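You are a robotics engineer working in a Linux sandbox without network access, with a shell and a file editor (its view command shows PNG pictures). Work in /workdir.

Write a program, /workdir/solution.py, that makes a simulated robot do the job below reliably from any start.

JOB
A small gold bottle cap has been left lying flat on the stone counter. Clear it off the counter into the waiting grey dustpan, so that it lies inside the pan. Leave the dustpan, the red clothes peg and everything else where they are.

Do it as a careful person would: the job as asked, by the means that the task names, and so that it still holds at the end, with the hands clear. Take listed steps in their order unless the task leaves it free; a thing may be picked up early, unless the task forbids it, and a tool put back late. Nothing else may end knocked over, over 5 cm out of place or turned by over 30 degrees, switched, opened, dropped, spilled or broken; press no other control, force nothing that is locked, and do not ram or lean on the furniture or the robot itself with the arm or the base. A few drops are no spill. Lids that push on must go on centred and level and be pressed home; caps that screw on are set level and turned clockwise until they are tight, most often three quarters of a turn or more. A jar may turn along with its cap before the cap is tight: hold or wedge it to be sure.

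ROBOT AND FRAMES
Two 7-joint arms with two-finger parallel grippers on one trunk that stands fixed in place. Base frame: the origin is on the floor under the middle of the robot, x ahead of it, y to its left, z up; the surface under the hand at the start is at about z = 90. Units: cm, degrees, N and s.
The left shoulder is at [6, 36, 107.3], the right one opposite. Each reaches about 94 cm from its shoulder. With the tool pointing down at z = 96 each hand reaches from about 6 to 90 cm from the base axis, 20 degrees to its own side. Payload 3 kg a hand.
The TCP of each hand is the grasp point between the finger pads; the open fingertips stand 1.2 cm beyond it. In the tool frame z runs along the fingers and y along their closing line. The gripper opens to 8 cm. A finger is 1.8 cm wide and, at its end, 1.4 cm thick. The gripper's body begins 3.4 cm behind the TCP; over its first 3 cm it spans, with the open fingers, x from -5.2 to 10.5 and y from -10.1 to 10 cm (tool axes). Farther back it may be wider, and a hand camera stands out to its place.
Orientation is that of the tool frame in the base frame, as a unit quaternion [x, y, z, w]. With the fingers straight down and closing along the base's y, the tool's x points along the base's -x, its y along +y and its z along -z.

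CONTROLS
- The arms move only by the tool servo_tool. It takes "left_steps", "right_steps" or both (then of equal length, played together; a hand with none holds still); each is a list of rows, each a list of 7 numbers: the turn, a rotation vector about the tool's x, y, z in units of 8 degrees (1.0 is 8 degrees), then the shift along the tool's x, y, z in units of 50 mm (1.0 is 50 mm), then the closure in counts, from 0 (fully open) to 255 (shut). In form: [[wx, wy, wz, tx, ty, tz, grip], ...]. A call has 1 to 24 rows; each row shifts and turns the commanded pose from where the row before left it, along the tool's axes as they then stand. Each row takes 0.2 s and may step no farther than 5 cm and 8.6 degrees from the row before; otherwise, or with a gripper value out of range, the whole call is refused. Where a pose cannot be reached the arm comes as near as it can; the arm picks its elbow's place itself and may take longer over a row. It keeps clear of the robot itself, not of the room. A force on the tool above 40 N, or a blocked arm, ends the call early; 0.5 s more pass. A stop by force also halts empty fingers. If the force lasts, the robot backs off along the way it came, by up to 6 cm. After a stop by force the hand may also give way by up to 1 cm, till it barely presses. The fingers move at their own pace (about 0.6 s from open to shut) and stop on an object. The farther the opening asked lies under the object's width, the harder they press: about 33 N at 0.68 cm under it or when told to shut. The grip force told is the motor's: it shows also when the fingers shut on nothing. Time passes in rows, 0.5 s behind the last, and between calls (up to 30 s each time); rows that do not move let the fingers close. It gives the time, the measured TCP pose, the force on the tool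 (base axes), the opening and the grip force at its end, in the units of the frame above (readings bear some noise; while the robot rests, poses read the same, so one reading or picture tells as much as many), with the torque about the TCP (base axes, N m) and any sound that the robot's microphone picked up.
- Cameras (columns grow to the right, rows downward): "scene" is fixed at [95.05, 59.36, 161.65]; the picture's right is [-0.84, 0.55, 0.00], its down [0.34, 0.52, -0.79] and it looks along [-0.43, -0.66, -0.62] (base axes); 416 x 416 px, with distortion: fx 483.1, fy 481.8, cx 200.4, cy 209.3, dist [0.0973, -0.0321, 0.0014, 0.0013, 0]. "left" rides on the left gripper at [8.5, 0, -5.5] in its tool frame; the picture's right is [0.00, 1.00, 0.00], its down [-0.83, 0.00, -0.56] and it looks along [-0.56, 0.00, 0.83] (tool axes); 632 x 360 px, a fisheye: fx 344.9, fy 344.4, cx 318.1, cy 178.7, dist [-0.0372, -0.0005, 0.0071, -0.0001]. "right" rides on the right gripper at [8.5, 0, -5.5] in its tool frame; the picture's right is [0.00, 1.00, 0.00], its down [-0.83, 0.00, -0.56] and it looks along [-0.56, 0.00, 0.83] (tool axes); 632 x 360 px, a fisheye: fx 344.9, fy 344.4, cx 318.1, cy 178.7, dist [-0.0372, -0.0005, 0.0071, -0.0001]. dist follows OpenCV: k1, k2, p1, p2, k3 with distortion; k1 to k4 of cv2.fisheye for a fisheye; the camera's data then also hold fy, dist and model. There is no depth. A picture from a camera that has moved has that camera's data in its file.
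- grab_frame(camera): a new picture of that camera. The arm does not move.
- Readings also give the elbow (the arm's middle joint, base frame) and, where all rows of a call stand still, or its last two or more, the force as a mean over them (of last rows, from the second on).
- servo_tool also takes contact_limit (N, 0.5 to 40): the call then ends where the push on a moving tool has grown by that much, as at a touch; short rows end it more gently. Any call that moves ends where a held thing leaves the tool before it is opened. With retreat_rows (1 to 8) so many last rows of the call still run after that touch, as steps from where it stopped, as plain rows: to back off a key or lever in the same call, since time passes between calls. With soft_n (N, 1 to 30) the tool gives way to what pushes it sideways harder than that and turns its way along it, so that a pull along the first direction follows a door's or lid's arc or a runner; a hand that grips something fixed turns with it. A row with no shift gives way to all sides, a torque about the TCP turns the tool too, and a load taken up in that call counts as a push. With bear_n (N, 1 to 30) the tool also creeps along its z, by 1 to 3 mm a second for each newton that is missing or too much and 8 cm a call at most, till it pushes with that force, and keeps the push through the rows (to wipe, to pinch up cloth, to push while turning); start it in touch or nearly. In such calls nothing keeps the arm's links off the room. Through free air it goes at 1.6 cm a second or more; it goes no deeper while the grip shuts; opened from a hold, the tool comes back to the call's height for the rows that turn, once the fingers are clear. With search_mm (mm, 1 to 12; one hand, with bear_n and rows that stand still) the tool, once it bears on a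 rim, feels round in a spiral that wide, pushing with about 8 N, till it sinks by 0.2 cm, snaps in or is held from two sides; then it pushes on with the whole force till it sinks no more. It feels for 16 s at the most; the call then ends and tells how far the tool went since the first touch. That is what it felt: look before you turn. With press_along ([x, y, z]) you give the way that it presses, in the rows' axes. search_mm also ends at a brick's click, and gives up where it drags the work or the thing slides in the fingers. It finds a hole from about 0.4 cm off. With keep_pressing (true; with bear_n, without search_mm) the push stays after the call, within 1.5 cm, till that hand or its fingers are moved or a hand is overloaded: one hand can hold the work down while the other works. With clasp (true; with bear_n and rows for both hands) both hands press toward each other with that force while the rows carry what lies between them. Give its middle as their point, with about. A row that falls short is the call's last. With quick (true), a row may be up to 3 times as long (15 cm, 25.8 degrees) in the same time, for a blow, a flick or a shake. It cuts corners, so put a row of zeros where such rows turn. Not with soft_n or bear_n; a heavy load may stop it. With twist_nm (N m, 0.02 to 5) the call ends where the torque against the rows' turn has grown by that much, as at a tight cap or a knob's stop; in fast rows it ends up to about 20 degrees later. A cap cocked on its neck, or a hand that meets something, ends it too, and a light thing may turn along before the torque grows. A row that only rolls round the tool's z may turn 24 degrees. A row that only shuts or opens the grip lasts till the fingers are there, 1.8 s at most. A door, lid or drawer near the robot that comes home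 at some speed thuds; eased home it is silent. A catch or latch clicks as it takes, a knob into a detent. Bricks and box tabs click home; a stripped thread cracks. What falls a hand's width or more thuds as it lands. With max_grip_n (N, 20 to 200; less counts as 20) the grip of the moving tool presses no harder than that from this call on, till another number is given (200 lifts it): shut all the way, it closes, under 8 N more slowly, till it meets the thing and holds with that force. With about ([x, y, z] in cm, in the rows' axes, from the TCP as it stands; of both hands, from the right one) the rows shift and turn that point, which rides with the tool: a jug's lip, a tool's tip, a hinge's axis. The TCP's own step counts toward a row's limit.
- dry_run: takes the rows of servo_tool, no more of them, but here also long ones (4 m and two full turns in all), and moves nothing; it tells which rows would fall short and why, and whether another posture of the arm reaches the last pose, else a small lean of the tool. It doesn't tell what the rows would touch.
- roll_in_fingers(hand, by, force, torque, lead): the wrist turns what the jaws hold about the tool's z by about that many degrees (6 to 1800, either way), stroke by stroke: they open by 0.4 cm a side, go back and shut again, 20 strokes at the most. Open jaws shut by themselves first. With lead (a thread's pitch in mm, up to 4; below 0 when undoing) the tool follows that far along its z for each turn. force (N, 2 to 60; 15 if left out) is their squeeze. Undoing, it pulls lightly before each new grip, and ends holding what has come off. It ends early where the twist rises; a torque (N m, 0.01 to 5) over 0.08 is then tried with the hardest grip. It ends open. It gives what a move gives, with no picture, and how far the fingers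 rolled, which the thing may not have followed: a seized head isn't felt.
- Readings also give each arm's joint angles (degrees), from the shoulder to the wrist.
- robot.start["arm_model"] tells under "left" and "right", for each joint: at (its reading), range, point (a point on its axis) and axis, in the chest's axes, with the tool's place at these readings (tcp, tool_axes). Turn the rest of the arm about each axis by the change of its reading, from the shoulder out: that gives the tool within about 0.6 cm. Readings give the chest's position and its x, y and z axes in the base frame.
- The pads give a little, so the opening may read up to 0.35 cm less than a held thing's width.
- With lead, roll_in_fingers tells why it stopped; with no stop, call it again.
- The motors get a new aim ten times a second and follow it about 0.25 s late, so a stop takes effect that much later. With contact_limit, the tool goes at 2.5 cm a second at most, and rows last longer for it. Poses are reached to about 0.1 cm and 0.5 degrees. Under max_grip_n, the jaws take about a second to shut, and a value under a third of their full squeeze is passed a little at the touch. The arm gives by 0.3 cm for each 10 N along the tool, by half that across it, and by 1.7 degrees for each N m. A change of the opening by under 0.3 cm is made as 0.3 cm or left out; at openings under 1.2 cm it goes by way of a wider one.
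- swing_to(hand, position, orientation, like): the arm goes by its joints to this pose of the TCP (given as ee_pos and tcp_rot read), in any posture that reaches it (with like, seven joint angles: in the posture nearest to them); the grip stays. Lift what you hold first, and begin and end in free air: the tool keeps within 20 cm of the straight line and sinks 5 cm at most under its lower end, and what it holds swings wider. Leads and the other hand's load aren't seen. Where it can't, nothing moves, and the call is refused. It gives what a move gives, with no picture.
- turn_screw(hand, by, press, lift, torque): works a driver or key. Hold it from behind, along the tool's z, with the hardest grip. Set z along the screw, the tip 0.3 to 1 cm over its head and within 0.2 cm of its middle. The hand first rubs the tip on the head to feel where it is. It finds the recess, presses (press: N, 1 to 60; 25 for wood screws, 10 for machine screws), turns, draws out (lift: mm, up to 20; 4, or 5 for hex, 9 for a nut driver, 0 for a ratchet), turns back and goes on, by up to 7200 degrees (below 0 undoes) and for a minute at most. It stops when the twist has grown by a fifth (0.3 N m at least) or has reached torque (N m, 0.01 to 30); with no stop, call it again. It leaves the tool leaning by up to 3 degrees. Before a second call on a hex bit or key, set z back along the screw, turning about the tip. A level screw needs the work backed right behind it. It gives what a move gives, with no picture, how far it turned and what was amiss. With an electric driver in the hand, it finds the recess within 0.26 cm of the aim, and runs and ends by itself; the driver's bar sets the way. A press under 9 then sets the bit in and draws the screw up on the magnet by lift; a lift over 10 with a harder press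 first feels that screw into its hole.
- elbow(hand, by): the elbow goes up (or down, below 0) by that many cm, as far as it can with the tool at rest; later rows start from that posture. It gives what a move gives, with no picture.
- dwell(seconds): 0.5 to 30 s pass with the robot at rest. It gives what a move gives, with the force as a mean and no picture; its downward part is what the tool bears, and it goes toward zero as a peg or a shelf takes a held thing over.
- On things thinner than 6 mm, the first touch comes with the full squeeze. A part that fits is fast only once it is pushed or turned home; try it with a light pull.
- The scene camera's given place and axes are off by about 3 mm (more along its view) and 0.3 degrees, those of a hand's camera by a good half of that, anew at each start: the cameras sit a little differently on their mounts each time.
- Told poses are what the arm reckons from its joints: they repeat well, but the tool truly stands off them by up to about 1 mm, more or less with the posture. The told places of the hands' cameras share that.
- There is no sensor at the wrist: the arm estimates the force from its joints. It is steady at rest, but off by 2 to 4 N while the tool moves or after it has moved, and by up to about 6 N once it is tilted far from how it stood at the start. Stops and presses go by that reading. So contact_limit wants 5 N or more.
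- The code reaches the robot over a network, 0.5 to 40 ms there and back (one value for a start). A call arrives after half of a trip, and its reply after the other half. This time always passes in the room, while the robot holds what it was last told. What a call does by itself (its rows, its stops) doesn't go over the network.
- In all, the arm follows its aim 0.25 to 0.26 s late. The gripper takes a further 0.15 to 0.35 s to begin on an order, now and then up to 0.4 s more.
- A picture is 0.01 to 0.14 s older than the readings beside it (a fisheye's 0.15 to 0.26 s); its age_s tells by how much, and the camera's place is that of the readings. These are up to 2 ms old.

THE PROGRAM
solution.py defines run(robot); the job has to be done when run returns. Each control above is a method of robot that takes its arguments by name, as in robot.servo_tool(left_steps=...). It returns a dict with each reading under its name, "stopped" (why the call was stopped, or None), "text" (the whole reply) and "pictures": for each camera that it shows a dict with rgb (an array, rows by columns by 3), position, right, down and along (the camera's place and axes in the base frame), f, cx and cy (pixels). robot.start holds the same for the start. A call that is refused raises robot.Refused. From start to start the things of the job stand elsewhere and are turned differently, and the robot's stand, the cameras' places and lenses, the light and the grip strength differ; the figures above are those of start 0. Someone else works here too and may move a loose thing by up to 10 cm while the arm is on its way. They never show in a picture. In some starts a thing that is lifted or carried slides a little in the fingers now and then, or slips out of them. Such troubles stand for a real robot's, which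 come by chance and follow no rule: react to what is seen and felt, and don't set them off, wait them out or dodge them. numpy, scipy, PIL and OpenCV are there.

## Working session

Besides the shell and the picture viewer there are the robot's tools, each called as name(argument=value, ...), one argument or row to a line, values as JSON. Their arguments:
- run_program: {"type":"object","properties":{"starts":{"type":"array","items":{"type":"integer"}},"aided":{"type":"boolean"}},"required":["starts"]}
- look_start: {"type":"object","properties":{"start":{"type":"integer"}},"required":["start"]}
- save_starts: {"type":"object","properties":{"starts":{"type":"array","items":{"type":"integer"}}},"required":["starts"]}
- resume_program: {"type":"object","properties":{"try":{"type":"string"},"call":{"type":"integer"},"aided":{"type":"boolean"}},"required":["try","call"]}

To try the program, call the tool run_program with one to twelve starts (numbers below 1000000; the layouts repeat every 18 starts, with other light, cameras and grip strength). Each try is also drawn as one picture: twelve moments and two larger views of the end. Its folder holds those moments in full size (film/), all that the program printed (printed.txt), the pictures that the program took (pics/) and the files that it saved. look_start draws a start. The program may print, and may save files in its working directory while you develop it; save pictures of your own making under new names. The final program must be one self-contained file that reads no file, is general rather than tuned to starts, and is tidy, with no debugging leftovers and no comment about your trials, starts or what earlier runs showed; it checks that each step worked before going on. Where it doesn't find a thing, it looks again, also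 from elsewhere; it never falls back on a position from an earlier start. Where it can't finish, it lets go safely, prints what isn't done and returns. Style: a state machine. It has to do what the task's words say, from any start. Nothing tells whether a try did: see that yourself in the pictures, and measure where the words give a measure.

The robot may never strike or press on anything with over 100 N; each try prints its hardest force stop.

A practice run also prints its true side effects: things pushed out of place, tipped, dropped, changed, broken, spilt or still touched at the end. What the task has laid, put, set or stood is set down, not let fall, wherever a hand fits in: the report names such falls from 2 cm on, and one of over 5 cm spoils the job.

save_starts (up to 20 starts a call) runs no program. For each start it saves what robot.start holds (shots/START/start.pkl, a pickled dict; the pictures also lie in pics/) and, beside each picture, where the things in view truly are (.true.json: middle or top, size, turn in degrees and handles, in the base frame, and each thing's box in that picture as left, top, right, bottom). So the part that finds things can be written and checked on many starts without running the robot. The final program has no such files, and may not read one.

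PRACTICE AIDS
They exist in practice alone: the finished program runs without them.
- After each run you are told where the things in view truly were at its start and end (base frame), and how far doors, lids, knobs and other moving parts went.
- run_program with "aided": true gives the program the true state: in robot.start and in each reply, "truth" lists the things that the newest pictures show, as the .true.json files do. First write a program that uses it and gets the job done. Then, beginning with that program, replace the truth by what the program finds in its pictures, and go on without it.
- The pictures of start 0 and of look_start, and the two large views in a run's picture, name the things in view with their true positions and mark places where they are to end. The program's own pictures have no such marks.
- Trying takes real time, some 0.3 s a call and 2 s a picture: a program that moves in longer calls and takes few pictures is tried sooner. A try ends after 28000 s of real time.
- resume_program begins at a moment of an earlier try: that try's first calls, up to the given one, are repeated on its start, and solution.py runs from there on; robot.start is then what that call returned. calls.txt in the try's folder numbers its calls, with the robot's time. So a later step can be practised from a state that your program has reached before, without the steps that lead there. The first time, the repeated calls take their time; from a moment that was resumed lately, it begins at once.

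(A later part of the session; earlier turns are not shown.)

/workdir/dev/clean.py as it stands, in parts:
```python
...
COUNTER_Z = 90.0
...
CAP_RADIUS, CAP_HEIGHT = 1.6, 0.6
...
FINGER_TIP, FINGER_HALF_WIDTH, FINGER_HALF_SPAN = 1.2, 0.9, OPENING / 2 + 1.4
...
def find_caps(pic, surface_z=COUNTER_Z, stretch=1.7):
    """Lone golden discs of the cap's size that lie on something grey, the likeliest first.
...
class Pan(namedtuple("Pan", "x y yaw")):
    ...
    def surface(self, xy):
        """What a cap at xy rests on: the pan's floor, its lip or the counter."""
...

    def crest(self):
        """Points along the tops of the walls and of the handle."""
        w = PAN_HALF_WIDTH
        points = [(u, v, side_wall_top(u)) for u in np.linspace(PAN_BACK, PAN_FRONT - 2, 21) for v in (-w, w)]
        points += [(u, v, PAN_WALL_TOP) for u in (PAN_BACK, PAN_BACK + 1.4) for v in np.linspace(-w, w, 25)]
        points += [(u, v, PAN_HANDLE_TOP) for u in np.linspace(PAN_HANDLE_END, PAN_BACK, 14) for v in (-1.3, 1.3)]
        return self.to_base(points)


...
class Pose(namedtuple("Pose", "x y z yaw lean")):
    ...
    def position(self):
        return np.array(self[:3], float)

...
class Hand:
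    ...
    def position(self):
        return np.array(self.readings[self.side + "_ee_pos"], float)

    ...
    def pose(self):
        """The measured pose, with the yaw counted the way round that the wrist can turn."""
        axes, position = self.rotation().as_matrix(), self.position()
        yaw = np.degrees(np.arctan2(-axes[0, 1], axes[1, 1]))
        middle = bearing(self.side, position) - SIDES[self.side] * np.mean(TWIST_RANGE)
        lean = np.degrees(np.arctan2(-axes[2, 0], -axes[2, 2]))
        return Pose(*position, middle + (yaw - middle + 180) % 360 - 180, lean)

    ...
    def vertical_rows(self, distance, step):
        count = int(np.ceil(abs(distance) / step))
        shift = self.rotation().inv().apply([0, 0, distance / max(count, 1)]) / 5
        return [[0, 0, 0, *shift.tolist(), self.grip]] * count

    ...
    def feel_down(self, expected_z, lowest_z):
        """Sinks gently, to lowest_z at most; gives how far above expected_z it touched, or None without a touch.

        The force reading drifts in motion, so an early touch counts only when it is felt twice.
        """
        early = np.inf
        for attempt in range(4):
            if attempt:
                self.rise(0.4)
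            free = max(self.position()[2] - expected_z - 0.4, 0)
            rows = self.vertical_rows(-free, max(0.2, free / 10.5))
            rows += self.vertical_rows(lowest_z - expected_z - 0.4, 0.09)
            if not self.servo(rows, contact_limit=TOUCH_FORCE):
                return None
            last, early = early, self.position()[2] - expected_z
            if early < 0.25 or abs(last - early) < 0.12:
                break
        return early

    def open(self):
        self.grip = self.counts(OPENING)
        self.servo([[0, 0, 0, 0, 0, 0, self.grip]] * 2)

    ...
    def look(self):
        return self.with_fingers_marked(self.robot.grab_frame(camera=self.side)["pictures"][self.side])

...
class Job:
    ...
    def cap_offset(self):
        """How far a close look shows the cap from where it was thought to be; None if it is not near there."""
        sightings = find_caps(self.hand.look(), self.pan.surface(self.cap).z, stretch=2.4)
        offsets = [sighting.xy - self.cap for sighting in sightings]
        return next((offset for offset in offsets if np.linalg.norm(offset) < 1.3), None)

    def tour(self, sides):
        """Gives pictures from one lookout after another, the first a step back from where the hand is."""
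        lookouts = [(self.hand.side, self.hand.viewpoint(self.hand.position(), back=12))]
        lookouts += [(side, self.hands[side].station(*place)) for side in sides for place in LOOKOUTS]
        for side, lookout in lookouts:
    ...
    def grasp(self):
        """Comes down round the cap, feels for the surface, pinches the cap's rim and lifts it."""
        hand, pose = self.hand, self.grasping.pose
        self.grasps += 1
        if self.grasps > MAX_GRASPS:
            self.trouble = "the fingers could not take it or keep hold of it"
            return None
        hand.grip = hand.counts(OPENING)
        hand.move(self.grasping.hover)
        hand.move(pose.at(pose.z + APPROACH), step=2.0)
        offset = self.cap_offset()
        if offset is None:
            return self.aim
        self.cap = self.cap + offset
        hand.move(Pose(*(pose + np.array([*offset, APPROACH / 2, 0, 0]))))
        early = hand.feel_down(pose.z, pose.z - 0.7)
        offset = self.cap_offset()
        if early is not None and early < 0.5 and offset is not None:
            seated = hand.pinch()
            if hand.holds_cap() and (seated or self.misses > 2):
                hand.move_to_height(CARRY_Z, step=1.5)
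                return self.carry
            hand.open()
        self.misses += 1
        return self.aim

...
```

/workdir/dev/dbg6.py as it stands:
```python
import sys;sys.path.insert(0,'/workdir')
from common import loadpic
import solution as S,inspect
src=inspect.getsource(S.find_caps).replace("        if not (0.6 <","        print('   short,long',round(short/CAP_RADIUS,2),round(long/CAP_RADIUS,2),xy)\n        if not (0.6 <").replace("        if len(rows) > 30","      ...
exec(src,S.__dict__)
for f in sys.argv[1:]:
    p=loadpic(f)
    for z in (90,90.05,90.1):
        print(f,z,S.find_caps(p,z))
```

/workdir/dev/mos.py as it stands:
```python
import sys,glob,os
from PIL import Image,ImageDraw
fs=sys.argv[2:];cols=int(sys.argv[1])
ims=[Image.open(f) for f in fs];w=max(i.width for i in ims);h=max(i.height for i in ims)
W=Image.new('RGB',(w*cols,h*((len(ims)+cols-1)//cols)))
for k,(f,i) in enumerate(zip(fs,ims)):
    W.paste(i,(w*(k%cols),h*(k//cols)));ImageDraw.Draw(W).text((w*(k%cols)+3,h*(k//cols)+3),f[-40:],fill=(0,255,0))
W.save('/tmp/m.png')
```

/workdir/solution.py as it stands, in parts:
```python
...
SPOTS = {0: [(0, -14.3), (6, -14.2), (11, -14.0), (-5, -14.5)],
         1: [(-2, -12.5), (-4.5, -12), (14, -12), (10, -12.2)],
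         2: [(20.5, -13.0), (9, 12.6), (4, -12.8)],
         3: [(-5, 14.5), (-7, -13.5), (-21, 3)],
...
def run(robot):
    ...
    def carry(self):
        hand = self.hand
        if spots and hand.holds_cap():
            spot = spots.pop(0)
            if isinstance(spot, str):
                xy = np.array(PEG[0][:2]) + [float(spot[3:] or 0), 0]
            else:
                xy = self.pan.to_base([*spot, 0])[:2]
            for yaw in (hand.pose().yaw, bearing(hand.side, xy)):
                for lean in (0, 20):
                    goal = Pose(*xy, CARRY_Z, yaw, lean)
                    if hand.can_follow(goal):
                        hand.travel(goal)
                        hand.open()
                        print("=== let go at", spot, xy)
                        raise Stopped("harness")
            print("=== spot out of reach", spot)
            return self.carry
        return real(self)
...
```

run_program(
  starts=[4,11,12,13],
  aided=true,
)

```text
start 4: the program ran to its end; ended at 161 s after 152 calls; force stops 0; side effects: none; picture: runs/018_start4/film.png
truly, at the start (base frame, cm): crown cap middle [39.7, 15.2, 90.3], turned -154.0 degrees; dustpan middle [65.9, -15.4, 93.2], turned -178.0 degrees; peg jaw middle [44.5, 18.4, 90.5], turned to -0.0 degrees (shut 0.0, open 18.0); clothes peg middle [45.6, 18.2, 90.5], turned -90.0 degrees
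truly, at the end (base frame, cm): crown cap middle [65.1, -1.2, 90.3], turned 167.0 degrees; dustpan middle [65.9, -15.4, 93.2], turned -178.0 degrees; clothes peg middle [45.6, 18.2, 90.5], turned -90.0 degrees; peg jaw middle [44.5, 18.4, 90.5], turned to -0.0 degrees (shut 0.0, open 18.0); wiping cloth middle [61.4, 55.0, 90.1], its own corners [[56.6, 65.1, 90.1], [56.4, 45.3, 90.1], [56.9, 45.0, 90.3], [56.7, 64.9, 90.4]], 53% lying open
truly, parts that move: peg jaw turns from 0 (shut) to 18 (open) degrees: -0 at the start, -0 to -0 on the way, -0 at the end
5.02 -1.14] uv=[ -0.01 -14.81] pan=[  65.44  -15.95 -178.32]
    offset None
[98.0] grasp -> aim r at=[65.  -1.1 93.8 83.4 -0.1] o=4.85 cap=[65.02 -1.14] uv=[ -0.01 -14.81] pan=[  65.44  -15.95 -178.32]
[101.8] aim -> grasp r at=[ 65.   -1.2 104.   30.7  -0. ] o=4.85 cap=[65.04 -1.  ] uv=[ -0.04 -14.96] pan=[  65.44  -15.95 -178.32]
    offset None
[106.1] grasp -> aim r at=[65.  -1.  93.8 80.3 -0.1] o=4.85 cap=[65.04 -1.  ] uv=[ -0.04 -14.96] pan=[  65.44  -15.95 -178.32]
[109.8] aim -> grasp r at=[ 65.   -1.  104.   30.9   0.2] o=4.85 cap=[64.99 -1.05] uv=[  0.02 -14.91] pan=[  65.44  -15.95 -178.32]
    offset None
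[114.2] grasp -> aim r at=[65.  -1.1 93.8 83.5 -0.2] o=4.85 cap=[64.99 -1.05] uv=[  0.02 -14.91] pan=[  65.44  -15.95 -178.32]
[118.1] aim -> grasp r at=[ 65.1  -1.1 104.   30.9  -0.1] o=4.85 cap=[65.01 -0.99] uv=[ -0.   -14.96] pan=[  65.44  -15.95 -178.32]
    offset None
[122.3] grasp -> aim r at=[65.  -1.  93.8 80.5  0.1] o=4.85 cap=[65.01 -0.99] uv=[ -0.   -14.96] pan=[  65.44  -15.95 -178.32]
[126.0] aim -> grasp r at=[ 65.  -1. 104.  31.  -0.] o=4.85 cap=[65.03 -1.08] uv=[ -0.02 -14.87] pan=[  65.44  -15.95 -178.32]
    offset None
[130.5] grasp -> aim r at=[64.9 -1.  93.8 83.5 -0. ] o=4.85 cap=[65.03 -1.08] uv=[ -0.02 -14.87] pan=[  65.44  -15.95 -178.32]
[134.4] aim -> grasp r at=[ 65.   -1.  104.   30.9   0.1] o=4.85 cap=[64.99 -1.06] uv=[  0.01 -14.9 ] pan=[  65.44  -15.95 -178.32]
    offset None
[138.8] grasp -> aim r at=[65.  -1.  93.8 83.5  0.2] o=4.85 cap=[64.99 -1.06] uv=[  0.01 -14.9 ] pan=[  65.44  -15.95 -178.32]
[142.7] aim -> grasp r at=[ 65.   -1.1 103.9  30.6   0.4] o=4.85 cap=[65.06 -1.08] uv=[ -0.05 -14.88] pan=[  65.44  -15.95 -178.32]
    offset None
[147.1] grasp -> aim r at=[65.  -1.1 93.8 83.5 -0.2] o=4.85 cap=[65.06 -1.08] uv=[ -0.05 -14.88] pan=[  65.44  -15.95 -178.32]
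[151.0] aim -> grasp r at=[ 65.1  -1.1 104.   30.6  -0. ] o=4.85 cap=[64.98 -0.97] uv=[  0.02 -14.98] pan=[  65.44  -15.95 -178.32]
    offset None
[155.2] grasp -> aim r at=[65.  -1.  93.8 80.7 -0.2] o=4.85 cap=[64.98 -0.97] uv=[  0.02 -14.98] pan=[  65.44  -15.95 -178.32]
[158.9] aim -> grasp r at=[ 65.   -1.  103.9  30.4   0.4] o=4.85 cap=[65.   -1.07] uv=[  0.01 -14.88] pan=[  65.44  -15.95 -178.32]
[158.9] grasp -> None r at=[ 65.   -1.  103.9  30.4   0.4] o=4.85 cap=[65.   -1.07] uv=[  0.01 -14.88] pan=[  65.44  -15.95 -178.32]
Not done: the cap was not seen to lie in the dustpan, because the fingers could not take it or keep hold of it.

start 11: the program ran to its end; ended at 147 s after 124 calls; force stops 0; side effects: none; picture: runs/018_start11/film.png
truly, at the start (base frame, cm): crown cap middle [38.3, -17.1, 90.3], turned -160.0 degrees; dustpan middle [59.0, -0.6, 93.2], turned -107.0 degrees; clothes peg middle [38.5, 13.0, 90.5], turned -90.0 degrees; peg jaw middle [37.4, 13.2, 90.5], turned to -0.0 degrees (shut 0.0, open 18.0); milk jug middle [60.7, 39.0, 96.0], turned 0.0 degrees; wiping cloth middle [51.4, 40.0, 90.1], its own corners [[46.6, 50.1, 90.1], [46.4, 30.3, 90.1], [46.9, 30.0, 90.3], [46.7, 49.9, 90.4]], 53% lying open
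truly, at the end (base frame, cm): crown cap middle [58.0, -5.6, 90.7], turned 86.0 degrees; dustpan middle [59.6, -0.6, 93.2], turned -106.0 degrees; wiping cloth middle [51.4, 40.0, 90.1], its own corners [[46.6, 50.1, 90.1], [46.4, 30.3, 90.1], [46.9, 30.0, 90.3], [46.7, 49.9, 90.4]], 53% lying open; clothes peg middle [38.4, 13.0, 90.5], turned -92.0 degrees; peg jaw middle [37.3, 13.3, 90.5], turned to -0.0 degrees (shut 0.0, open 18.0); strawberry middle [57.5, 56.4, 91.7], turned -91.0 degrees; milk jug middle [60.7, 39.0, 96.0], turned 0.0 degrees; fruit dish middle [59.0, 56.0, 92.1], turned -90.0 degrees; strawberry middle [60.7, 56.0, 92.0], turned -90.0 degrees; pestle middle [57.0, 73.0, 97.0], turned -90.0 degrees
truly, parts that move: peg jaw turns from 0 (shut) to 18 (open) degrees: -0 at the start, -0 to -0 on the way, -0 at the end
 choose_hand r at=[ 43.  -10.5 113.  -18.1  -0. ] o=4.83 cap=[ 40.26 -11.1 ] uv=[ 15.55 -14.64] pan=[  58.82   -0.53 -107.05]
[78.5] choose_hand -> aim r at=[ 43.  -10.5 113.  -18.1  -0. ] o=4.83 cap=[ 40.26 -11.1 ] uv=[ 15.55 -14.64] pan=[  58.82   -0.53 -107.05]
[82.2] aim -> grasp r at=[ 40.3 -11.1 104.   36.1  -0.3] o=4.83 cap=[ 40.4  -11.29] uv=[ 15.65 -14.69] pan=[  59.17   -0.87 -107.77]
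    offset [0.12 0.14]
    touch early 0.03
    offset [0.15 0.  ]
    pinch True 0.0 3.12 21.9
[94.3] grasp -> carry r at=[ 40.5 -11.2  99.3   1.6   0.2] o=3.12 cap=[ 40.52 -11.15] uv=[ 15.48 -14.62] pan=[  59.17   -0.87 -107.77]
=== let go at (10, -12.2) [44.5  -6.67]
carry was cut short: harness
[99.4] recover -> search r at=[44.5 -6.7 99.6  1.6 -0.2] o=4.83 cap=[ 40.52 -11.15] uv=[ 15.48 -14.62] pan=[  59.17   -0.87 -107.77]
      truth crown cap [42.6, -9.1, 91.1] -179.0 32
[101.3] search -> choose_hand r at=[ 44.4  -6.6 113.    1.6  -0. ] o=4.83 cap=[42.82 -9.11] uv=[ 12.67 -12.65] pan=[  58.55   -0.56 -106.52]
[101.3] choose_hand -> aim r at=[ 44.4  -6.6 113.    1.6  -0. ] o=4.83 cap=[42.82 -9.11] uv=[ 12.67 -12.65] pan=[  58.55   -0.56 -106.52]
[104.3] aim -> grasp r at=[ 42.9  -9.  104.   36.2  -0.3] o=4.83 cap=[42.99 -8.89] uv=[ 12.55 -12.93] pan=[  59.06   -0.74 -107.25]
    offset [ 0.83 -0.36]
    touch early 0.67
      truth crown cap [42.7, -9.2, 91.0] 178.0 25
      truth dustpan [59.6, -0.6, 93.2] -106.0 0
    offset [ 0.03 -0.17]
[113.8] grasp -> aim r at=[ 43.5  -9.2  91.9 -12.6   0.2] o=4.83 cap=[43.82 -9.25] uv=[ 12.64 -12.03] pan=[  59.06   -0.74 -107.25]
[117.7] aim -> grasp r at=[ 43.8  -9.4 103.9  35.3  -0.1] o=4.83 cap=[42.91 -9.09] uv=[ 12.62 -13.62] pan=[  59.52   -0.81 -106.32]
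    offset [-0.7   0.07]
    touch early 0.05
    offset [-0.23  0.02]
    pinch True 0.0 3.08 21.9
[132.3] grasp -> carry r at=[ 41.9  -9.1  99.3 167.1   0.1] o=3.08 cap=[42.21 -9.03] uv=[ 12.75 -14.3 ] pan=[  59.52   -0.81 -106.32]
      truth crown cap [57.3, -8.5, 99.4] 85.0 25
[136.4] carry -> place r at=[57.6 -7.8 99.7 74.5  0.3] o=3.08 cap=[42.21 -9.03] uv=[ 12.84 -14.2 ] pan=[  59.44   -0.67 -106.25]
    touch early None
[144.8] place -> check r at=[58.2 -4.7 99.6 74.6 -0.4] o=4.78 cap=[42.21 -9.03] uv=[ 12.84 -14.2 ] pan=[  59.44   -0.67 -106.25]
      truth crown cap [58.0, -5.6, 90.7] 86.0 0
[146.9] check -> None r at=[ 51.4  -9.  112.9  30.7   0.3] o=4.78 cap=[58.1  -5.57] uv=[5.09 0.06] pan=[  59.44   -0.66 -105.92]
Done: the cap lies in the dustpan.

start 12: the program ran to its end; ended at 113 s after 91 calls; force stops 0; side effects: none; picture: runs/018_start12/film.png
truly, at the start (base frame, cm): crown cap middle [33.0, -6.8, 90.3], turned -18.0 degrees; dustpan middle [59.8, -10.2, 93.2], turned 43.0 degrees; peg jaw middle [34.5, 15.1, 90.5], turned to -0.0 degrees (shut 0.0, open 18.0); clothes peg middle [35.6, 14.9, 90.5], turned -90.0 degrees
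truly, at the end (base frame, cm): crown cap middle [63.3, -6.6, 90.7], turned -76.0 degrees; dustpan middle [59.8, -10.2, 93.2], turned 43.0 degrees; wiping cloth middle [51.4, 45.0, 90.1], its own corners [[46.6, 55.1, 90.1], [46.4, 35.3, 90.1], [46.9, 35.0, 90.3], [46.7, 54.9, 90.4]], 53% lying open; milk jug middle [60.7, 44.0, 96.0], turned 0.0 degrees; peg jaw middle [34.5, 15.1, 90.5], turned to -0.0 degrees (shut 0.0, open 18.0); clothes peg middle [35.6, 14.9, 90.5], turned -90.0 degrees; strawberry middle [57.5, 61.4, 91.7], turned -91.0 degrees; fruit dish middle [59.0, 61.0, 92.1], turned -90.0 degrees; strawberry middle [60.7, 61.0, 92.0], turned -90.0 degrees
truly, parts that move: peg jaw turns from 0 (shut) to 18 (open) degrees: -0 at the start, -0 to -0 on the way, -0 at the end
0.03  0.01]
    pinch True -0.01 3.14 15.7
[34.8] grasp -> carry l at=[40.3 -6.3 99.4  4.2  0.1] o=3.14 cap=[40.31 -6.37] uv=[-11.01  15.97] pan=[ 59.25 -10.59  42.85]
=== spot out of reach (20.5, -13.0)
=== let go at (9, 12.6) [57.28  4.77]
carry was cut short: harness
[40.8] recover -> search l at=[57.3  4.7 99.6  4.2  0.2] o=4.84 cap=[40.31 -6.37] uv=[-11.01  15.97] pan=[ 59.25 -10.59  42.85]
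      truth crown cap [55.0, 9.0, 90.3] 43.0 180
[42.7] search -> choose_hand l at=[ 57.4   4.8 113.    4.4   0.2] o=4.84 cap=[55.01  8.72] uv=[ 9.41 17.05] pan=[ 59.24 -10.29  41.43]
[42.7] choose_hand -> aim l at=[ 57.4   4.8 113.    4.4   0.2] o=4.84 cap=[55.01  8.72] uv=[ 9.41 17.05] pan=[ 59.24 -10.29  41.43]
[45.6] aim -> grasp l at=[ 55.    8.6 104.  -29.3  -0.1] o=4.84 cap=[54.96  8.73] uv=[ 9.77 17.16] pan=[ 59.43 -10.5   42.75]
    offset [-0.08  0.05]
    touch early 0.06
    offset [0.02 0.01]
    pinch True -0.01 3.14 18.3
[58.4] grasp -> carry l at=[ 54.9   8.8  99.3 -67.2  -0.2] o=3.14 cap=[54.88  8.78] uv=[ 9.75 17.25] pan=[ 59.43 -10.5   42.75]
=== let go at (4, -12.8) [ 71.06 -17.19]
carry was cut short: harness
[65.2] recover -> search l at=[ 71.1 -17.2  99.7 -67.4  19.9] o=4.84 cap=[54.88  8.78] uv=[ 9.75 17.25] pan=[ 59.43 -10.5   42.75]
      truth crown cap [69.0, -21.3, 90.3] -153.0 0
[70.4] search -> choose_hand l at=[ 61.5  -9.4 113.  -39.   -0. ] o=4.84 cap=[ 68.71 -20.68] uv=[  0.12 -14.24] pan=[ 59.11 -10.17  41.93]
[7.2] choose_hand -> aim r at=[ 29.9 -45.  113.    0.1   0.1] o=8.0 cap=[ 68.71 -20.68] uv=[  0.12 -14.24] pan=[ 59.11 -10.17  41.93]
[78.9] aim -> grasp r at=[ 68.8 -20.7 103.9  13.6  -0.1] o=8.0 cap=[ 69.42 -21.34] uv=[ -0.55 -14.71] pan=[ 59.95 -10.07  42.2 ]
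    offset [-0.41  0.16]
    touch early 0.05
    offset [-0.09  0.11]
    pinch True 0.0 3.15 15.5
[93.8] grasp -> carry r at=[ 69.  -21.2  99.3 138.1  -0.1] o=3.15 cap=[ 69.02 -21.19] uv=[ -0.75 -14.32] pan=[ 59.95 -10.07  42.2 ]
      truth crown cap [66.2, -4.6, 98.6] -77.0 0
[97.2] carry -> place r at=[ 66.2  -4.5  99.5 214.3   0.2] o=3.15 cap=[ 69.02 -21.19] uv=[ -0.54 -14.61] pan=[ 59.42 -10.15  43.12]
    touch early None
[105.7] place -> check r at=[ 63.2  -6.6  99.6 215.4   0.1] o=4.85 cap=[ 69.02 -21.19] uv=[ -0.54 -14.61] pan=[ 59.42 -10.15  43.12]
      truth crown cap [63.3, -6.6, 90.7] -76.0 0
[112.7] check -> None r at=[ 55.3 -10.8 113.   26.8   0.1] o=4.85 cap=[63.79 -6.73] uv=[5.4  0.04] pan=[ 59.77 -10.34  41.45]
Done: the cap lies in the dustpan.

start 13: the program ran to its end; ended at 267 s after 183 calls; force stops 0; side effects: none; picture: runs/018_start13/film.png
truly, at the start (base frame, cm): crown cap middle [31.6, -17.7, 90.3], turned -163.0 degrees; dustpan middle [59.1, -25.6, 93.2], turned 135.0 degrees; clothes peg middle [35.6, 1.7, 90.5], turned -90.0 degrees; peg jaw middle [34.5, 1.9, 90.5], turned to -0.0 degrees (shut 0.0, open 18.0); milk jug middle [60.7, 34.0, 96.0], turned 0.0 degrees
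truly, at the end (base frame, cm): crown cap middle [58.3, -10.4, 90.9], turned -163.0 degrees; dustpan middle [59.1, -25.8, 93.2], turned 134.0 degrees; clothes peg middle [35.6, 1.7, 90.5], turned -90.0 degrees; peg jaw middle [34.5, 1.9, 90.5], turned to -0.0 degrees (shut 0.0, open 18.0)
truly, parts that move: peg jaw turns from 0 (shut) to 18 (open) degrees: -0 at the start, -0 to -0 on the way, -0 at the end
sp -> aim l at=[  58.3  -10.1   91.7 -139.8    0.3] o=4.79 cap=[ 58.25 -10.09] uv=[ 11.74 -10.59] pan=[ 58.62 -25.9  133.4 ]
[171.6] aim -> grasp l at=[ 58.2 -10.1 104.  -41.3   0.3] o=4.79 cap=[ 58.14 -10.43] uv=[ 11.47 -10.24] pan=[ 58.62 -25.8  133.55]
    offset [ 0.16 -0.09]
    touch early None
    offset [0.02 0.11]
[182.0] grasp -> aim l at=[ 58.3 -10.6  91.8  40.4  -0.1] o=4.79 cap=[ 58.3  -10.52] uv=[ 11.29 -10.3 ] pan=[ 58.62 -25.8  133.55]
[186.8] aim -> grasp l at=[ 58.4 -10.5 104.1 -41.7   0.3] o=4.79 cap=[ 58.19 -10.41] uv=[ 11.55 -10.26] pan=[ 58.72 -25.86 133.57]
    offset [-0.06  0.26]
    touch early None
    offset [-0.21 -0.12]
[197.8] grasp -> aim l at=[  58.1  -10.2   91.7 -139.7   -0. ] o=4.79 cap=[ 58.13 -10.16] uv=[ 11.78 -10.39] pan=[ 58.72 -25.86 133.57]
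[203.2] aim -> grasp l at=[ 58.2 -10.2 104.  -41.3  -0. ] o=4.79 cap=[ 58.16 -10.46] uv=[ 11.45 -10.31] pan=[ 58.58 -25.86 133.57]
    offset [ 0.1  -0.07]
    touch early None
    offset [0.06 0.09]
[213.5] grasp -> aim l at=[ 58.3 -10.6  91.7  40.2   0.3] o=4.79 cap=[ 58.26 -10.52] uv=[ 11.33 -10.34] pan=[ 58.58 -25.86 133.57]
[218.3] aim -> grasp l at=[ 58.2 -10.5 104.  -41.7   0. ] o=4.79 cap=[ 58.17 -10.46] uv=[ 11.46 -10.24] pan=[ 58.72 -25.82 133.85]
    offset [ 0.1  -0.06]
    touch early None
    offset [0.04 0.08]
[228.6] grasp -> aim l at=[ 58.3 -10.6  91.8  40.2   0.1] o=4.79 cap=[ 58.27 -10.52] uv=[ 11.34 -10.27] pan=[ 58.72 -25.82 133.85]
[233.4] aim -> grasp l at=[ 58.3 -10.5 103.9 -41.9  -0. ] o=4.79 cap=[ 58.19 -10.44] uv=[ 11.49 -10.25] pan=[ 58.74 -25.83 133.77]
    offset [-0.06  0.26]
    touch early None
    offset [-0.24 -0.11]
[244.6] grasp -> aim l at=[  58.2  -10.1   91.7 -139.9    0.1] o=4.79 cap=[ 58.13 -10.18] uv=[ 11.72 -10.38] pan=[ 58.74 -25.83 133.77]
[249.9] aim -> grasp l at=[ 58.1 -10.2 104.1 -41.4   0. ] o=4.79 cap=[ 58.19 -10.44] uv=[ 11.43 -10.26] pan=[ 58.64 -25.79 133.6 ]
    offset [ 0.09 -0.05]
    touch early None
    offset [0.04 0.03]
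[260.3] grasp -> aim l at=[ 58.2 -10.5  91.7  40.2  -0. ] o=4.79 cap=[ 58.28 -10.49] uv=[ 11.33 -10.29] pan=[ 58.64 -25.79 133.6 ]
[265.1] aim -> grasp l at=[ 58.3 -10.4 103.9 -41.5  -0.1] o=4.79 cap=[ 58.16 -10.45] uv=[ 11.48 -10.24] pan=[ 58.7  -25.82 133.75]
[265.1] grasp -> None l at=[ 58.3 -10.4 103.9 -41.5  -0.1] o=4.79 cap=[ 58.16 -10.45] uv=[ 11.48 -10.24] pan=[ 58.7  -25.82 133.75]
Not done: the cap was not seen to lie in the dustpan, because the fingers could not take it or keep hold of it.
```

```bash
cd /workdir; ls runs/018_start4/pics | grep png | tr '\n' ' '; echo; head -40 runs/018_start4/printed.txt | cut -c1-200; echo; ls runs/018_start13/pics | grep png | tr '\n' ' '; echo; head -42 runs/018_start13/printed.txt | cut -c1-200
```

```text
000_left.png 000_right.png 000_scene.png 008_right.png 009_scene.png 013_right.png 017_right.png 029_right.png 030_scene.png 034_right.png 035_scene.png 039_right.png 043_right.png 044_scene.png 048_right.png 052_right.png 053_scene.png 057_right.png 061_right.png 062_scene.png 066_right.png 070_right.png 071_scene.png 075_right.png 079_right.png 080_scene.png 084_right.png 088_right.png 089_scene.png 093_right.png 097_right.png 098_scene.png 102_right.png 106_right.png 107_scene.png 111_right.png 115_right.png 116_scene.png 120_right.png 124_right.png 125_scene.png 129_right.png 133_right.png 134_scene.png 138_right.png 142_right.png 143_scene.png 147_right.png 151_right.png 152_scene.png 156_right.png 160_right.png 161_scene.png 165_right.png 168_right.png 169_scene.png 
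[4.2] begin -> choose_hand r at=[ 59.1 -26.4 113.    0.   -0. ] o=8.0 cap=[39.24 14.8 ] uv=[ 25.3 -31.5] pan=[  65.44  -15.95 -178.32]
[4.2] choose_hand -> aim r at=[ 59.1 -26.4 113.    0.   -0. ] o=8.0 cap=[39.24 14.8 ] uv=[ 25.3 -31.5] pan=[  65.44  -15.95 -178.32]
      truth crown cap [39.7, 15.2, 90.3] -154.0 0
      truth dustpan [65.9, -15.4, 93.2] -178.0 0
[10.9] aim -> grasp r at=[ 39.3  14.8 104.   56.6  -0.1] o=8.0 cap=[39.42 15.22] uv=[ 25.1  -31.92] pan=[  65.44  -15.95 -178.32]
    offset [0.12 0.18]
    touch early 0.02
    offset [0.07 0.04]
    pinch True 0.0 3.14 18.0
[24.0] grasp -> carry r at=[39.5 15.4 99.4  1.9  0.1] o=3.14 cap=[39.54 15.4 ] uv=[ 24.97 -32.1 ] pan=[  65.44  -15.95 -178.32]
=== let go at (0, -14.3) [65.03 -1.66]
carry was cut short: harness
[30.6] recover -> search r at=[64.9 -1.8 99.6  1.5  0. ] o=4.85 cap=[39.54 15.4 ] uv=[ 24.97 -32.1 ] pan=[  65.44  -15.95 -178.32]
      truth crown cap [65.1, -1.2, 90.3] 167.0 180
[32.5] search -> choose_hand r at=[ 65.   -1.8 113.    1.5   0. ] o=4.85 cap=[64.99 -1.11] uv=[  0.02 -14.85] pan=[  65.44  -15.95 -178.32]
[32.5] choose_hand -> aim r at=[ 65.   -1.8 113.    1.5   0. ] o=4.85 cap=[64.99 -1.11] uv=[  0.02 -14.85] pan=[  65.44  -15.95 -178.32]
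[35.3] aim -> grasp r at=[ 64.9  -1.1 104.   30.7   0. ] o=4.85 cap=[64.99 -1.02] uv=[  0.02 -14.94] pan=[  65.44  -15.95 -178.32]
    offset None
[39.6] grasp -> aim r at=[64.9 -1.  93.8 81.   0.2] o=4.85 cap=[64.99 -1.02] uv=[  0.02 -14.94] pan=[  65.44  -15.95 -178.32]
[43.4] aim -> grasp r at=[ 65.   -1.1 104.   30.4   0.1] o=4.85 cap=[65.02 -1.04] uv=[ -0.01 -14.92] pan=[  65.44  -15.95 -178.32]
    offset None
[47.9] grasp -> aim r at=[64.9 -1.  93.8 83.7 -0. ] o=4.85 cap=[65.02 -1.04] uv=[ -0.01 -14.92] pan=[  65.44  -15.95 -178.32]
[51.7] aim -> grasp r at=[ 65.   -1.  104.   30.5   0.3] o=4.85 cap=[64.94 -1.1 ] uv=[  0.07 -14.86] pan=[  65.44  -15.95 -178.32]
    offset None
[56.2] grasp -> aim r at=[64.9 -1.1 93.8 83.7  0.1] o=4.85 cap=[64.94 -1.1 ] uv=[  0.07 -14.86] pan=[  65.44  -15.95 -178.32]
[60.0] aim -> grasp r at=[ 64.9  -1.1 104.   30.7   0. ] o=4.85 cap=[65.03 -1.08] uv=[ -0.02 -14.87] pan=[  65.44  -15.95 -178.32]
    offset None
[64.5] grasp -> aim r at=[65.  -1.1 93.7 83.4  0.3] o=4.85 cap=[65.03 -1.08] uv=[ -0.02 -14.87] pan=[  65.44  -15.95 -178.32]
[68.3] aim -> grasp r at=[ 65.   -1.1 104.   30.6   0.1] o=4.85 cap=[65.01 -1.05] uv=[  0.  -14.9] pan=[  65.44  -15.95 -178.32]
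    offset None
[72.9] grasp -> aim r at=[65.  -1.1 93.8 83.5 -0.1] o=4.85 cap=[65.01 -1.05] uv=[  0.  -14.9] pan=[  65.44  -15.95 -178.32]
[76.7] aim -> grasp r at=[ 65.   -1.  104.   30.5   0.4] o=4.85 cap=[65.02 -1.07] uv=[ -0.01 -14.89] pan=[  65.44  -15.95 -178.32]
    offset None
[81.2] grasp -> aim r at=[65.  -1.  93.8 83.4 -0. ] o=4.85 cap=[65.02 -1.07] uv=[ -0.01 -14.89] pan=[  65.44  -15.95 -178.32]
[85.1] aim -> grasp r at=[ 65.   -1.  104.   30.6   0.2] o=4.85 cap=[65.01 -1.1 ] uv=[ -0.   -14.86] pan=[  65.44  -15.95 -178.32]
    offset None
[89.6] grasp -> aim r at=[65.  -1.  93.8 83.7  0. ] o=4.85 cap=[65.01 -1.1 ] uv=[ -0.   -14.86] pan=[  65.44  -15.95 -178.32]
[93.5] aim -> grasp r at=[ 65.   -1.1 104.   30.5  -0.2] o=4.85 cap=[65.02 -1.14] uv=[ -0.01 -14.81] pan=[  65.44  -15.95 -178.32]
    offset None
[98.0] grasp -> aim r at=[65.  -1.1 93.8 83.4 -0.1] o=4.85 cap=[65.02 -1.14] uv=[ -0.01 -14.81] pan=[  65.44  -15.95 -178.32]

000_left.png 000_right.png 000_scene.png 008_left.png 013_left.png 016_left.png 021_left.png 025_left.png 029_left.png 040_left.png 041_scene.png 045_left.png 050_left.png 054_left.png 060_left.png 065_left.png 069_left.png 072_left.png 078_left.png 082_left.png 086_left.png 090_left.png 095_left.png 098_left.png 103_left.png 107_left.png 110_left.png 115_left.png 119_left.png 122_left.png 127_left.png 130_left.png 134_left.png 139_left.png 142_left.png 146_left.png 150_left.png 154_left.png 157_left.png 162_left.png 165_left.png 169_left.png 173_left.png 176_left.png 180_left.png 184_left.png 188_left.png 191_left.png 195_left.png 199_left.png 202_left.png 206_left.png 210_left.png 213_left.png 
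[3.7] begin -> choose_hand r at=[ 49.1 -47.8 112.9   0.   -0. ] o=8.01 cap=[ 31.52 -17.54] uv=[24.77 14.02] pan=[ 58.85 -25.5  134.25]
[1.7] choose_hand -> aim l at=[ 48.5  -2.3 113.   -0.   -0. ] o=8.01 cap=[ 31.52 -17.54] uv=[24.77 14.02] pan=[ 58.85 -25.5  134.25]
      truth crown cap [31.6, -17.7, 90.3] -163.0 0
      truth dustpan [59.1, -25.6, 93.2] 135.0 0
[9.3] aim -> grasp l at=[ 31.5 -17.5 104.1 -64.7   0.1] o=8.01 cap=[ 31.33 -17.53] uv=[24.58 13.53] pan=[ 58.09 -25.95 133.7 ]
      truth crown cap [29.3, -23.8, 90.3] -161.0 0
    offset None
[12.7] grasp -> aim l at=[ 31.3 -17.6  93.8 -45.8   0.2] o=4.79 cap=[ 31.33 -17.53] uv=[24.58 13.53] pan=[ 58.09 -25.95 133.7 ]
      truth crown cap [28.1, -27.0, 90.3] -163.0 0
[15.7] aim -> choose_hand l at=[ 31.4 -17.5 104.  -64.6  -0.1] o=4.79 cap=[ 27.72 -26.62] uv=[20.08 22.75] pan=[ 58.05 -25.78 133.02]
[15.7] choose_hand -> aim l at=[ 31.4 -17.5 104.  -64.6  -0.1] o=4.79 cap=[ 27.72 -26.62] uv=[20.08 22.75] pan=[ 58.05 -25.78 133.02]
[18.1] aim -> grasp l at=[ 27.7 -26.6 104.  -70.7  -0.2] o=4.79 cap=[ 27.72 -26.77] uv=[20.71 22.84] pan=[ 58.53 -25.62 134.35]
    offset [-0.02 -0.17]
    touch early -0.01
    offset [-0.    0.07]
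    pinch True -0.01 3.15 17.7
[30.7] grasp -> carry l at=[ 27.8 -26.9  99.4 -46.2  -0.2] o=3.15 cap=[ 27.71 -26.94] uv=[20.6  22.97] pan=[ 58.53 -25.62 134.35]
=== let go at (12, -10.5) [57.65 -9.7 ]
carry was cut short: harness
[37.9] recover -> search l at=[ 57.6  -9.7  99.7 -46.1   0.2] o=4.83 cap=[ 27.71 -26.94] uv=[20.6  22.97] pan=[ 58.53 -25.62 134.35]
      truth crown cap [58.3, -10.3, 90.9] -162.0 6
[39.8] search -> choose_hand l at=[ 57.7  -9.7 112.9 -46.1   0.2] o=4.83 cap=[ 58.06 -10.25] uv=[ 11.28 -10.2 ] pan=[ 58.75 -25.44 134.7 ]
[39.8] choose_hand -> aim l at=[ 57.7  -9.7 112.9 -46.1   0.2] o=4.83 cap=[ 58.06 -10.25] uv=[ 11.28 -10.2 ] pan=[ 58.75 -25.44 134.7 ]
[42.4] aim -> grasp l at=[ 58.  -10.3 104.1 -41.6  -0.4] o=4.83 cap=[ 58.13 -10.44] uv=[ 11.23 -10.29] pan=[ 58.63 -25.66 134.37]
    offset [0.16 0.02]
    touch early -0.4
    offset [0.02 0.07]
    pinch False 0.09 3.08 16.9
[57.3] grasp -> aim l at=[ 58.3 -10.4  91.8  43.3  -0.2] o=4.79 cap=[ 58.29 -10.42] uv=[ 11.13 -10.42] pan=[ 58.63 -25.66 134.37]
      truth crown cap [58.3, -10.4, 90.9] -163.0 6
      truth dustpan [59.1, -25.8, 93.2] 134.0 0
[62.2] aim -> grasp l at=[ 58.2 -10.4 104.  -41.6  -0. ] o=4.79 cap=[ 58.19 -10.44] uv=[ 11.46 -10.27] pan=[ 58.68 -25.83 133.72]
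    offset [ 0.1  -0.09]
    touch early None
    offset [0.01 0.09]
[72.5] grasp -> aim l at=[ 58.3 -10.5  91.7  40.2   0.4] o=4.79 cap=[ 58.28 -10.53] uv=[ 11.33 -10.28] pan=[ 58.68 -25.83 133.72]
[77.3] aim -> grasp l at=[ 58.3 -10.6 104.  -41.7   0.4] o=4.79 cap=[ 58.11 -10.42] uv=[ 11.72 -10.31] pan=[ 58.65 -26.02 133.3 ]
    offset [0.04 0.23]
    touch early None
    offset [-0.21 -0.07]
[88.3] grasp -> aim l at=[  58.1  -10.2   91.8 -139.9    0. ] o=4.79 cap=[ 58.15 -10.19] uv=[ 11.86 -10.49] pan=[ 58.65 -26.02 133.3 ]
[93.6] aim -> grasp l at=[ 58.1 -10.2 103.9 -42.1   0.1] o=4.79 cap=[ 58.18 -10.39] uv=[ 11.46 -10.29] pan=[ 58.62 -25.78 133.55]
```

```bash
cd /workdir; cp dev/clean.py solution.py; cd dev; python3 mos.py 3 ../runs/018_start4/pics/{034,039,048}_right.png ../runs/018_start13/pics/{045,054,072}_left.png; python3 dbg6.py ../runs/018_start4/pics/{039,048}_right.png
```

```text
../runs/018_start4/pics/039_right.png 90 []
../runs/018_start4/pics/039_right.png 90.05 []
../runs/018_start4/pics/039_right.png 90.1 []
../runs/018_start4/pics/048_right.png 90 []
../runs/018_start4/pics/048_right.png 90.05 []
../runs/018_start4/pics/048_right.png 90.1 []
```

View /tmp/m.png

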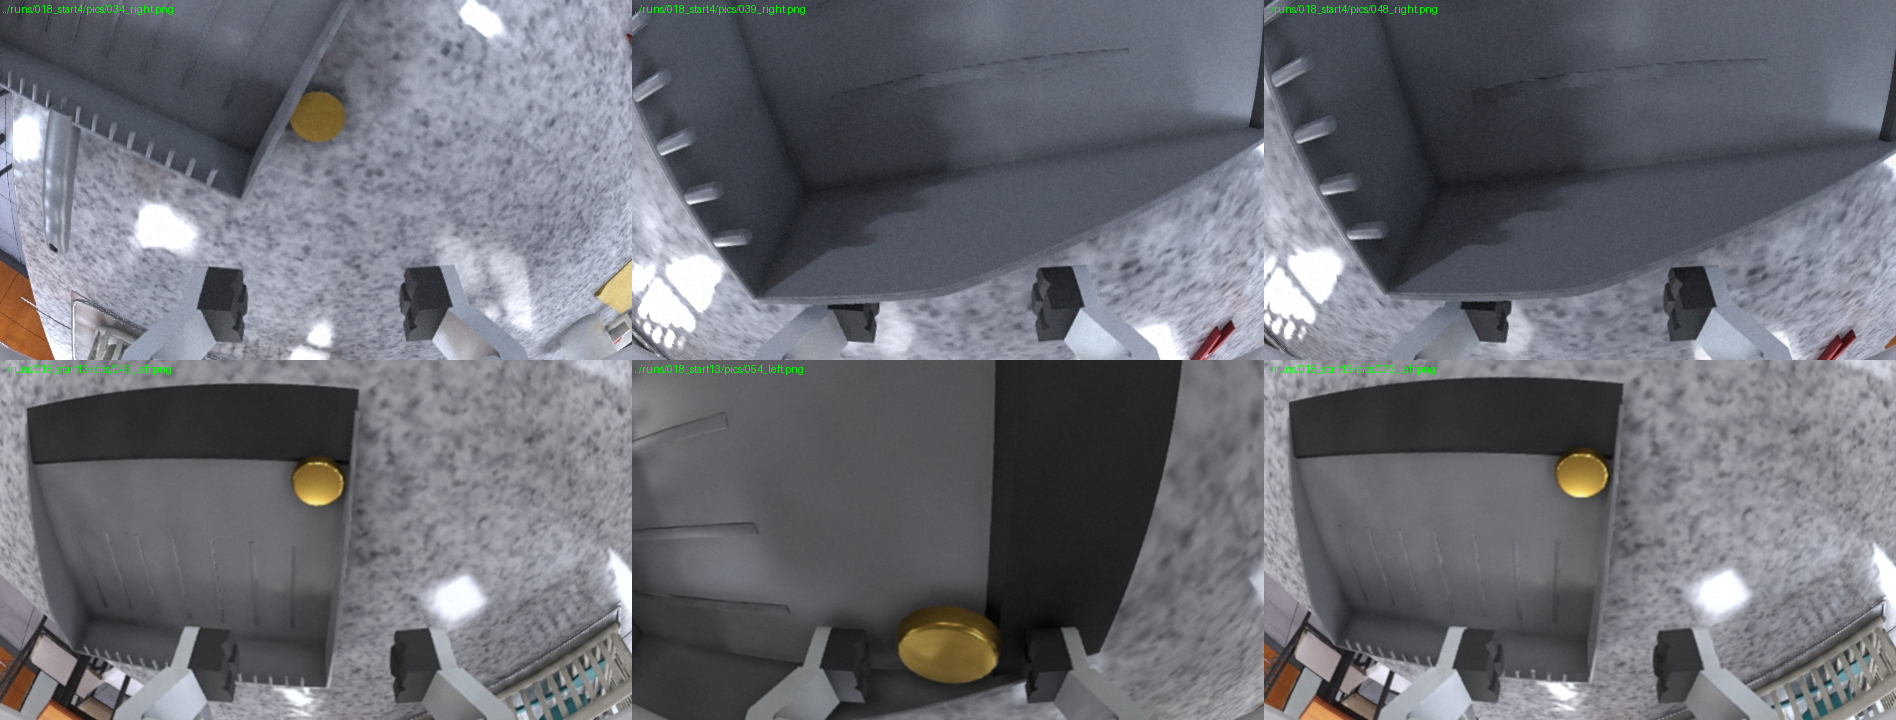

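```bash
cd /workdir; python3 - <<'EOF'
p='dev/clean.py'
s=open(p).read()
def rep(a,b):
    global s
    assert s.count(a)==1,(a,s.count(a))
    s=s.replace(a,b)
rep('''    def crest(self):
''','''    def hides(self, xy, eye):
        """Whether a wall or the handle stands between a cap at xy and an eye."""
        offsets = self.crest() - np.linspace([*xy, self.surface(xy).z + CAP_HEIGHT], eye, 20)[:, None]
        return np.any((np.linalg.norm(offsets[..., :2], axis=2) < 1) & (offsets[..., 2] > 0))

    def crest(self):
''')
rep('''        """How far a close look shows the cap from where it was thought to be; None if it is not near there."""
        sightings = find_caps(self.hand.look(), self.pan.surface(self.cap).z, stretch=2.4)
        offsets = [sighting.xy - self.cap for sighting in sightings]
''','''        """How far a close look shows the cap from where it was thought to be; None if it is not near there.

        Where the pan is in the way of that look, the one from above stands.
        """
        pic = self.hand.look()
        if self.pan.hides(self.cap, pic["position"]):
            return np.zeros(2)
        offsets = [sighting.xy - self.cap for sighting in find_caps(pic, self.pan.surface(self.cap).z, stretch=2.4)]
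''')
rep('''            free = max(self.position()[2] - expected_z - 0.4, 0)
            rows = self.vertical_rows(-free, max(0.2, free / 10.5))
            rows += self.vertical_rows(lowest_z - expected_z - 0.4, 0.09)
''','''            free = max(self.position()[2] - expected_z - 0.4, 0)
            slow = max(self.position()[2] - free - lowest_z, 0.1)
            rows = self.vertical_rows(-free, max(0.2, free / 8.5)) + self.vertical_rows(-slow, max(0.09, slow / 14.5))
''')
rep("early = hand.feel_down(pose.z, pose.z - 0.7)","early = hand.feel_down(pose.z, COUNTER_Z + FINGER_TIP - 0.7)")
open(p,'w').write(s)
h=open('dev/probe_drop.txt').read()
h=h.replace("for lean in (0, 20):","for lean in (0, 20, 35):")
h=h.replace("2: [(20.5, -13.0), (9, 12.6), (4, -12.8)],","2: [(20.5, -13.0), (20.5, -13.0), (22, -8)],")
h=h.replace("1: [(-2, -12.5), (-4.5, -12), (14, -12), (10, -12.2)],","1: [(12, 0), (12.3, 5), (11.8, -7), (2, -14.0)],")
open('dev/probe_drop.txt','w').write(h)
EOF
cat dev/clean.py dev/trace.txt dev/probe_drop.txt > solution.py; python3 -c "import ast;ast.parse(open('/workdir/solution.py').read())"
```

```text
(no output)
```

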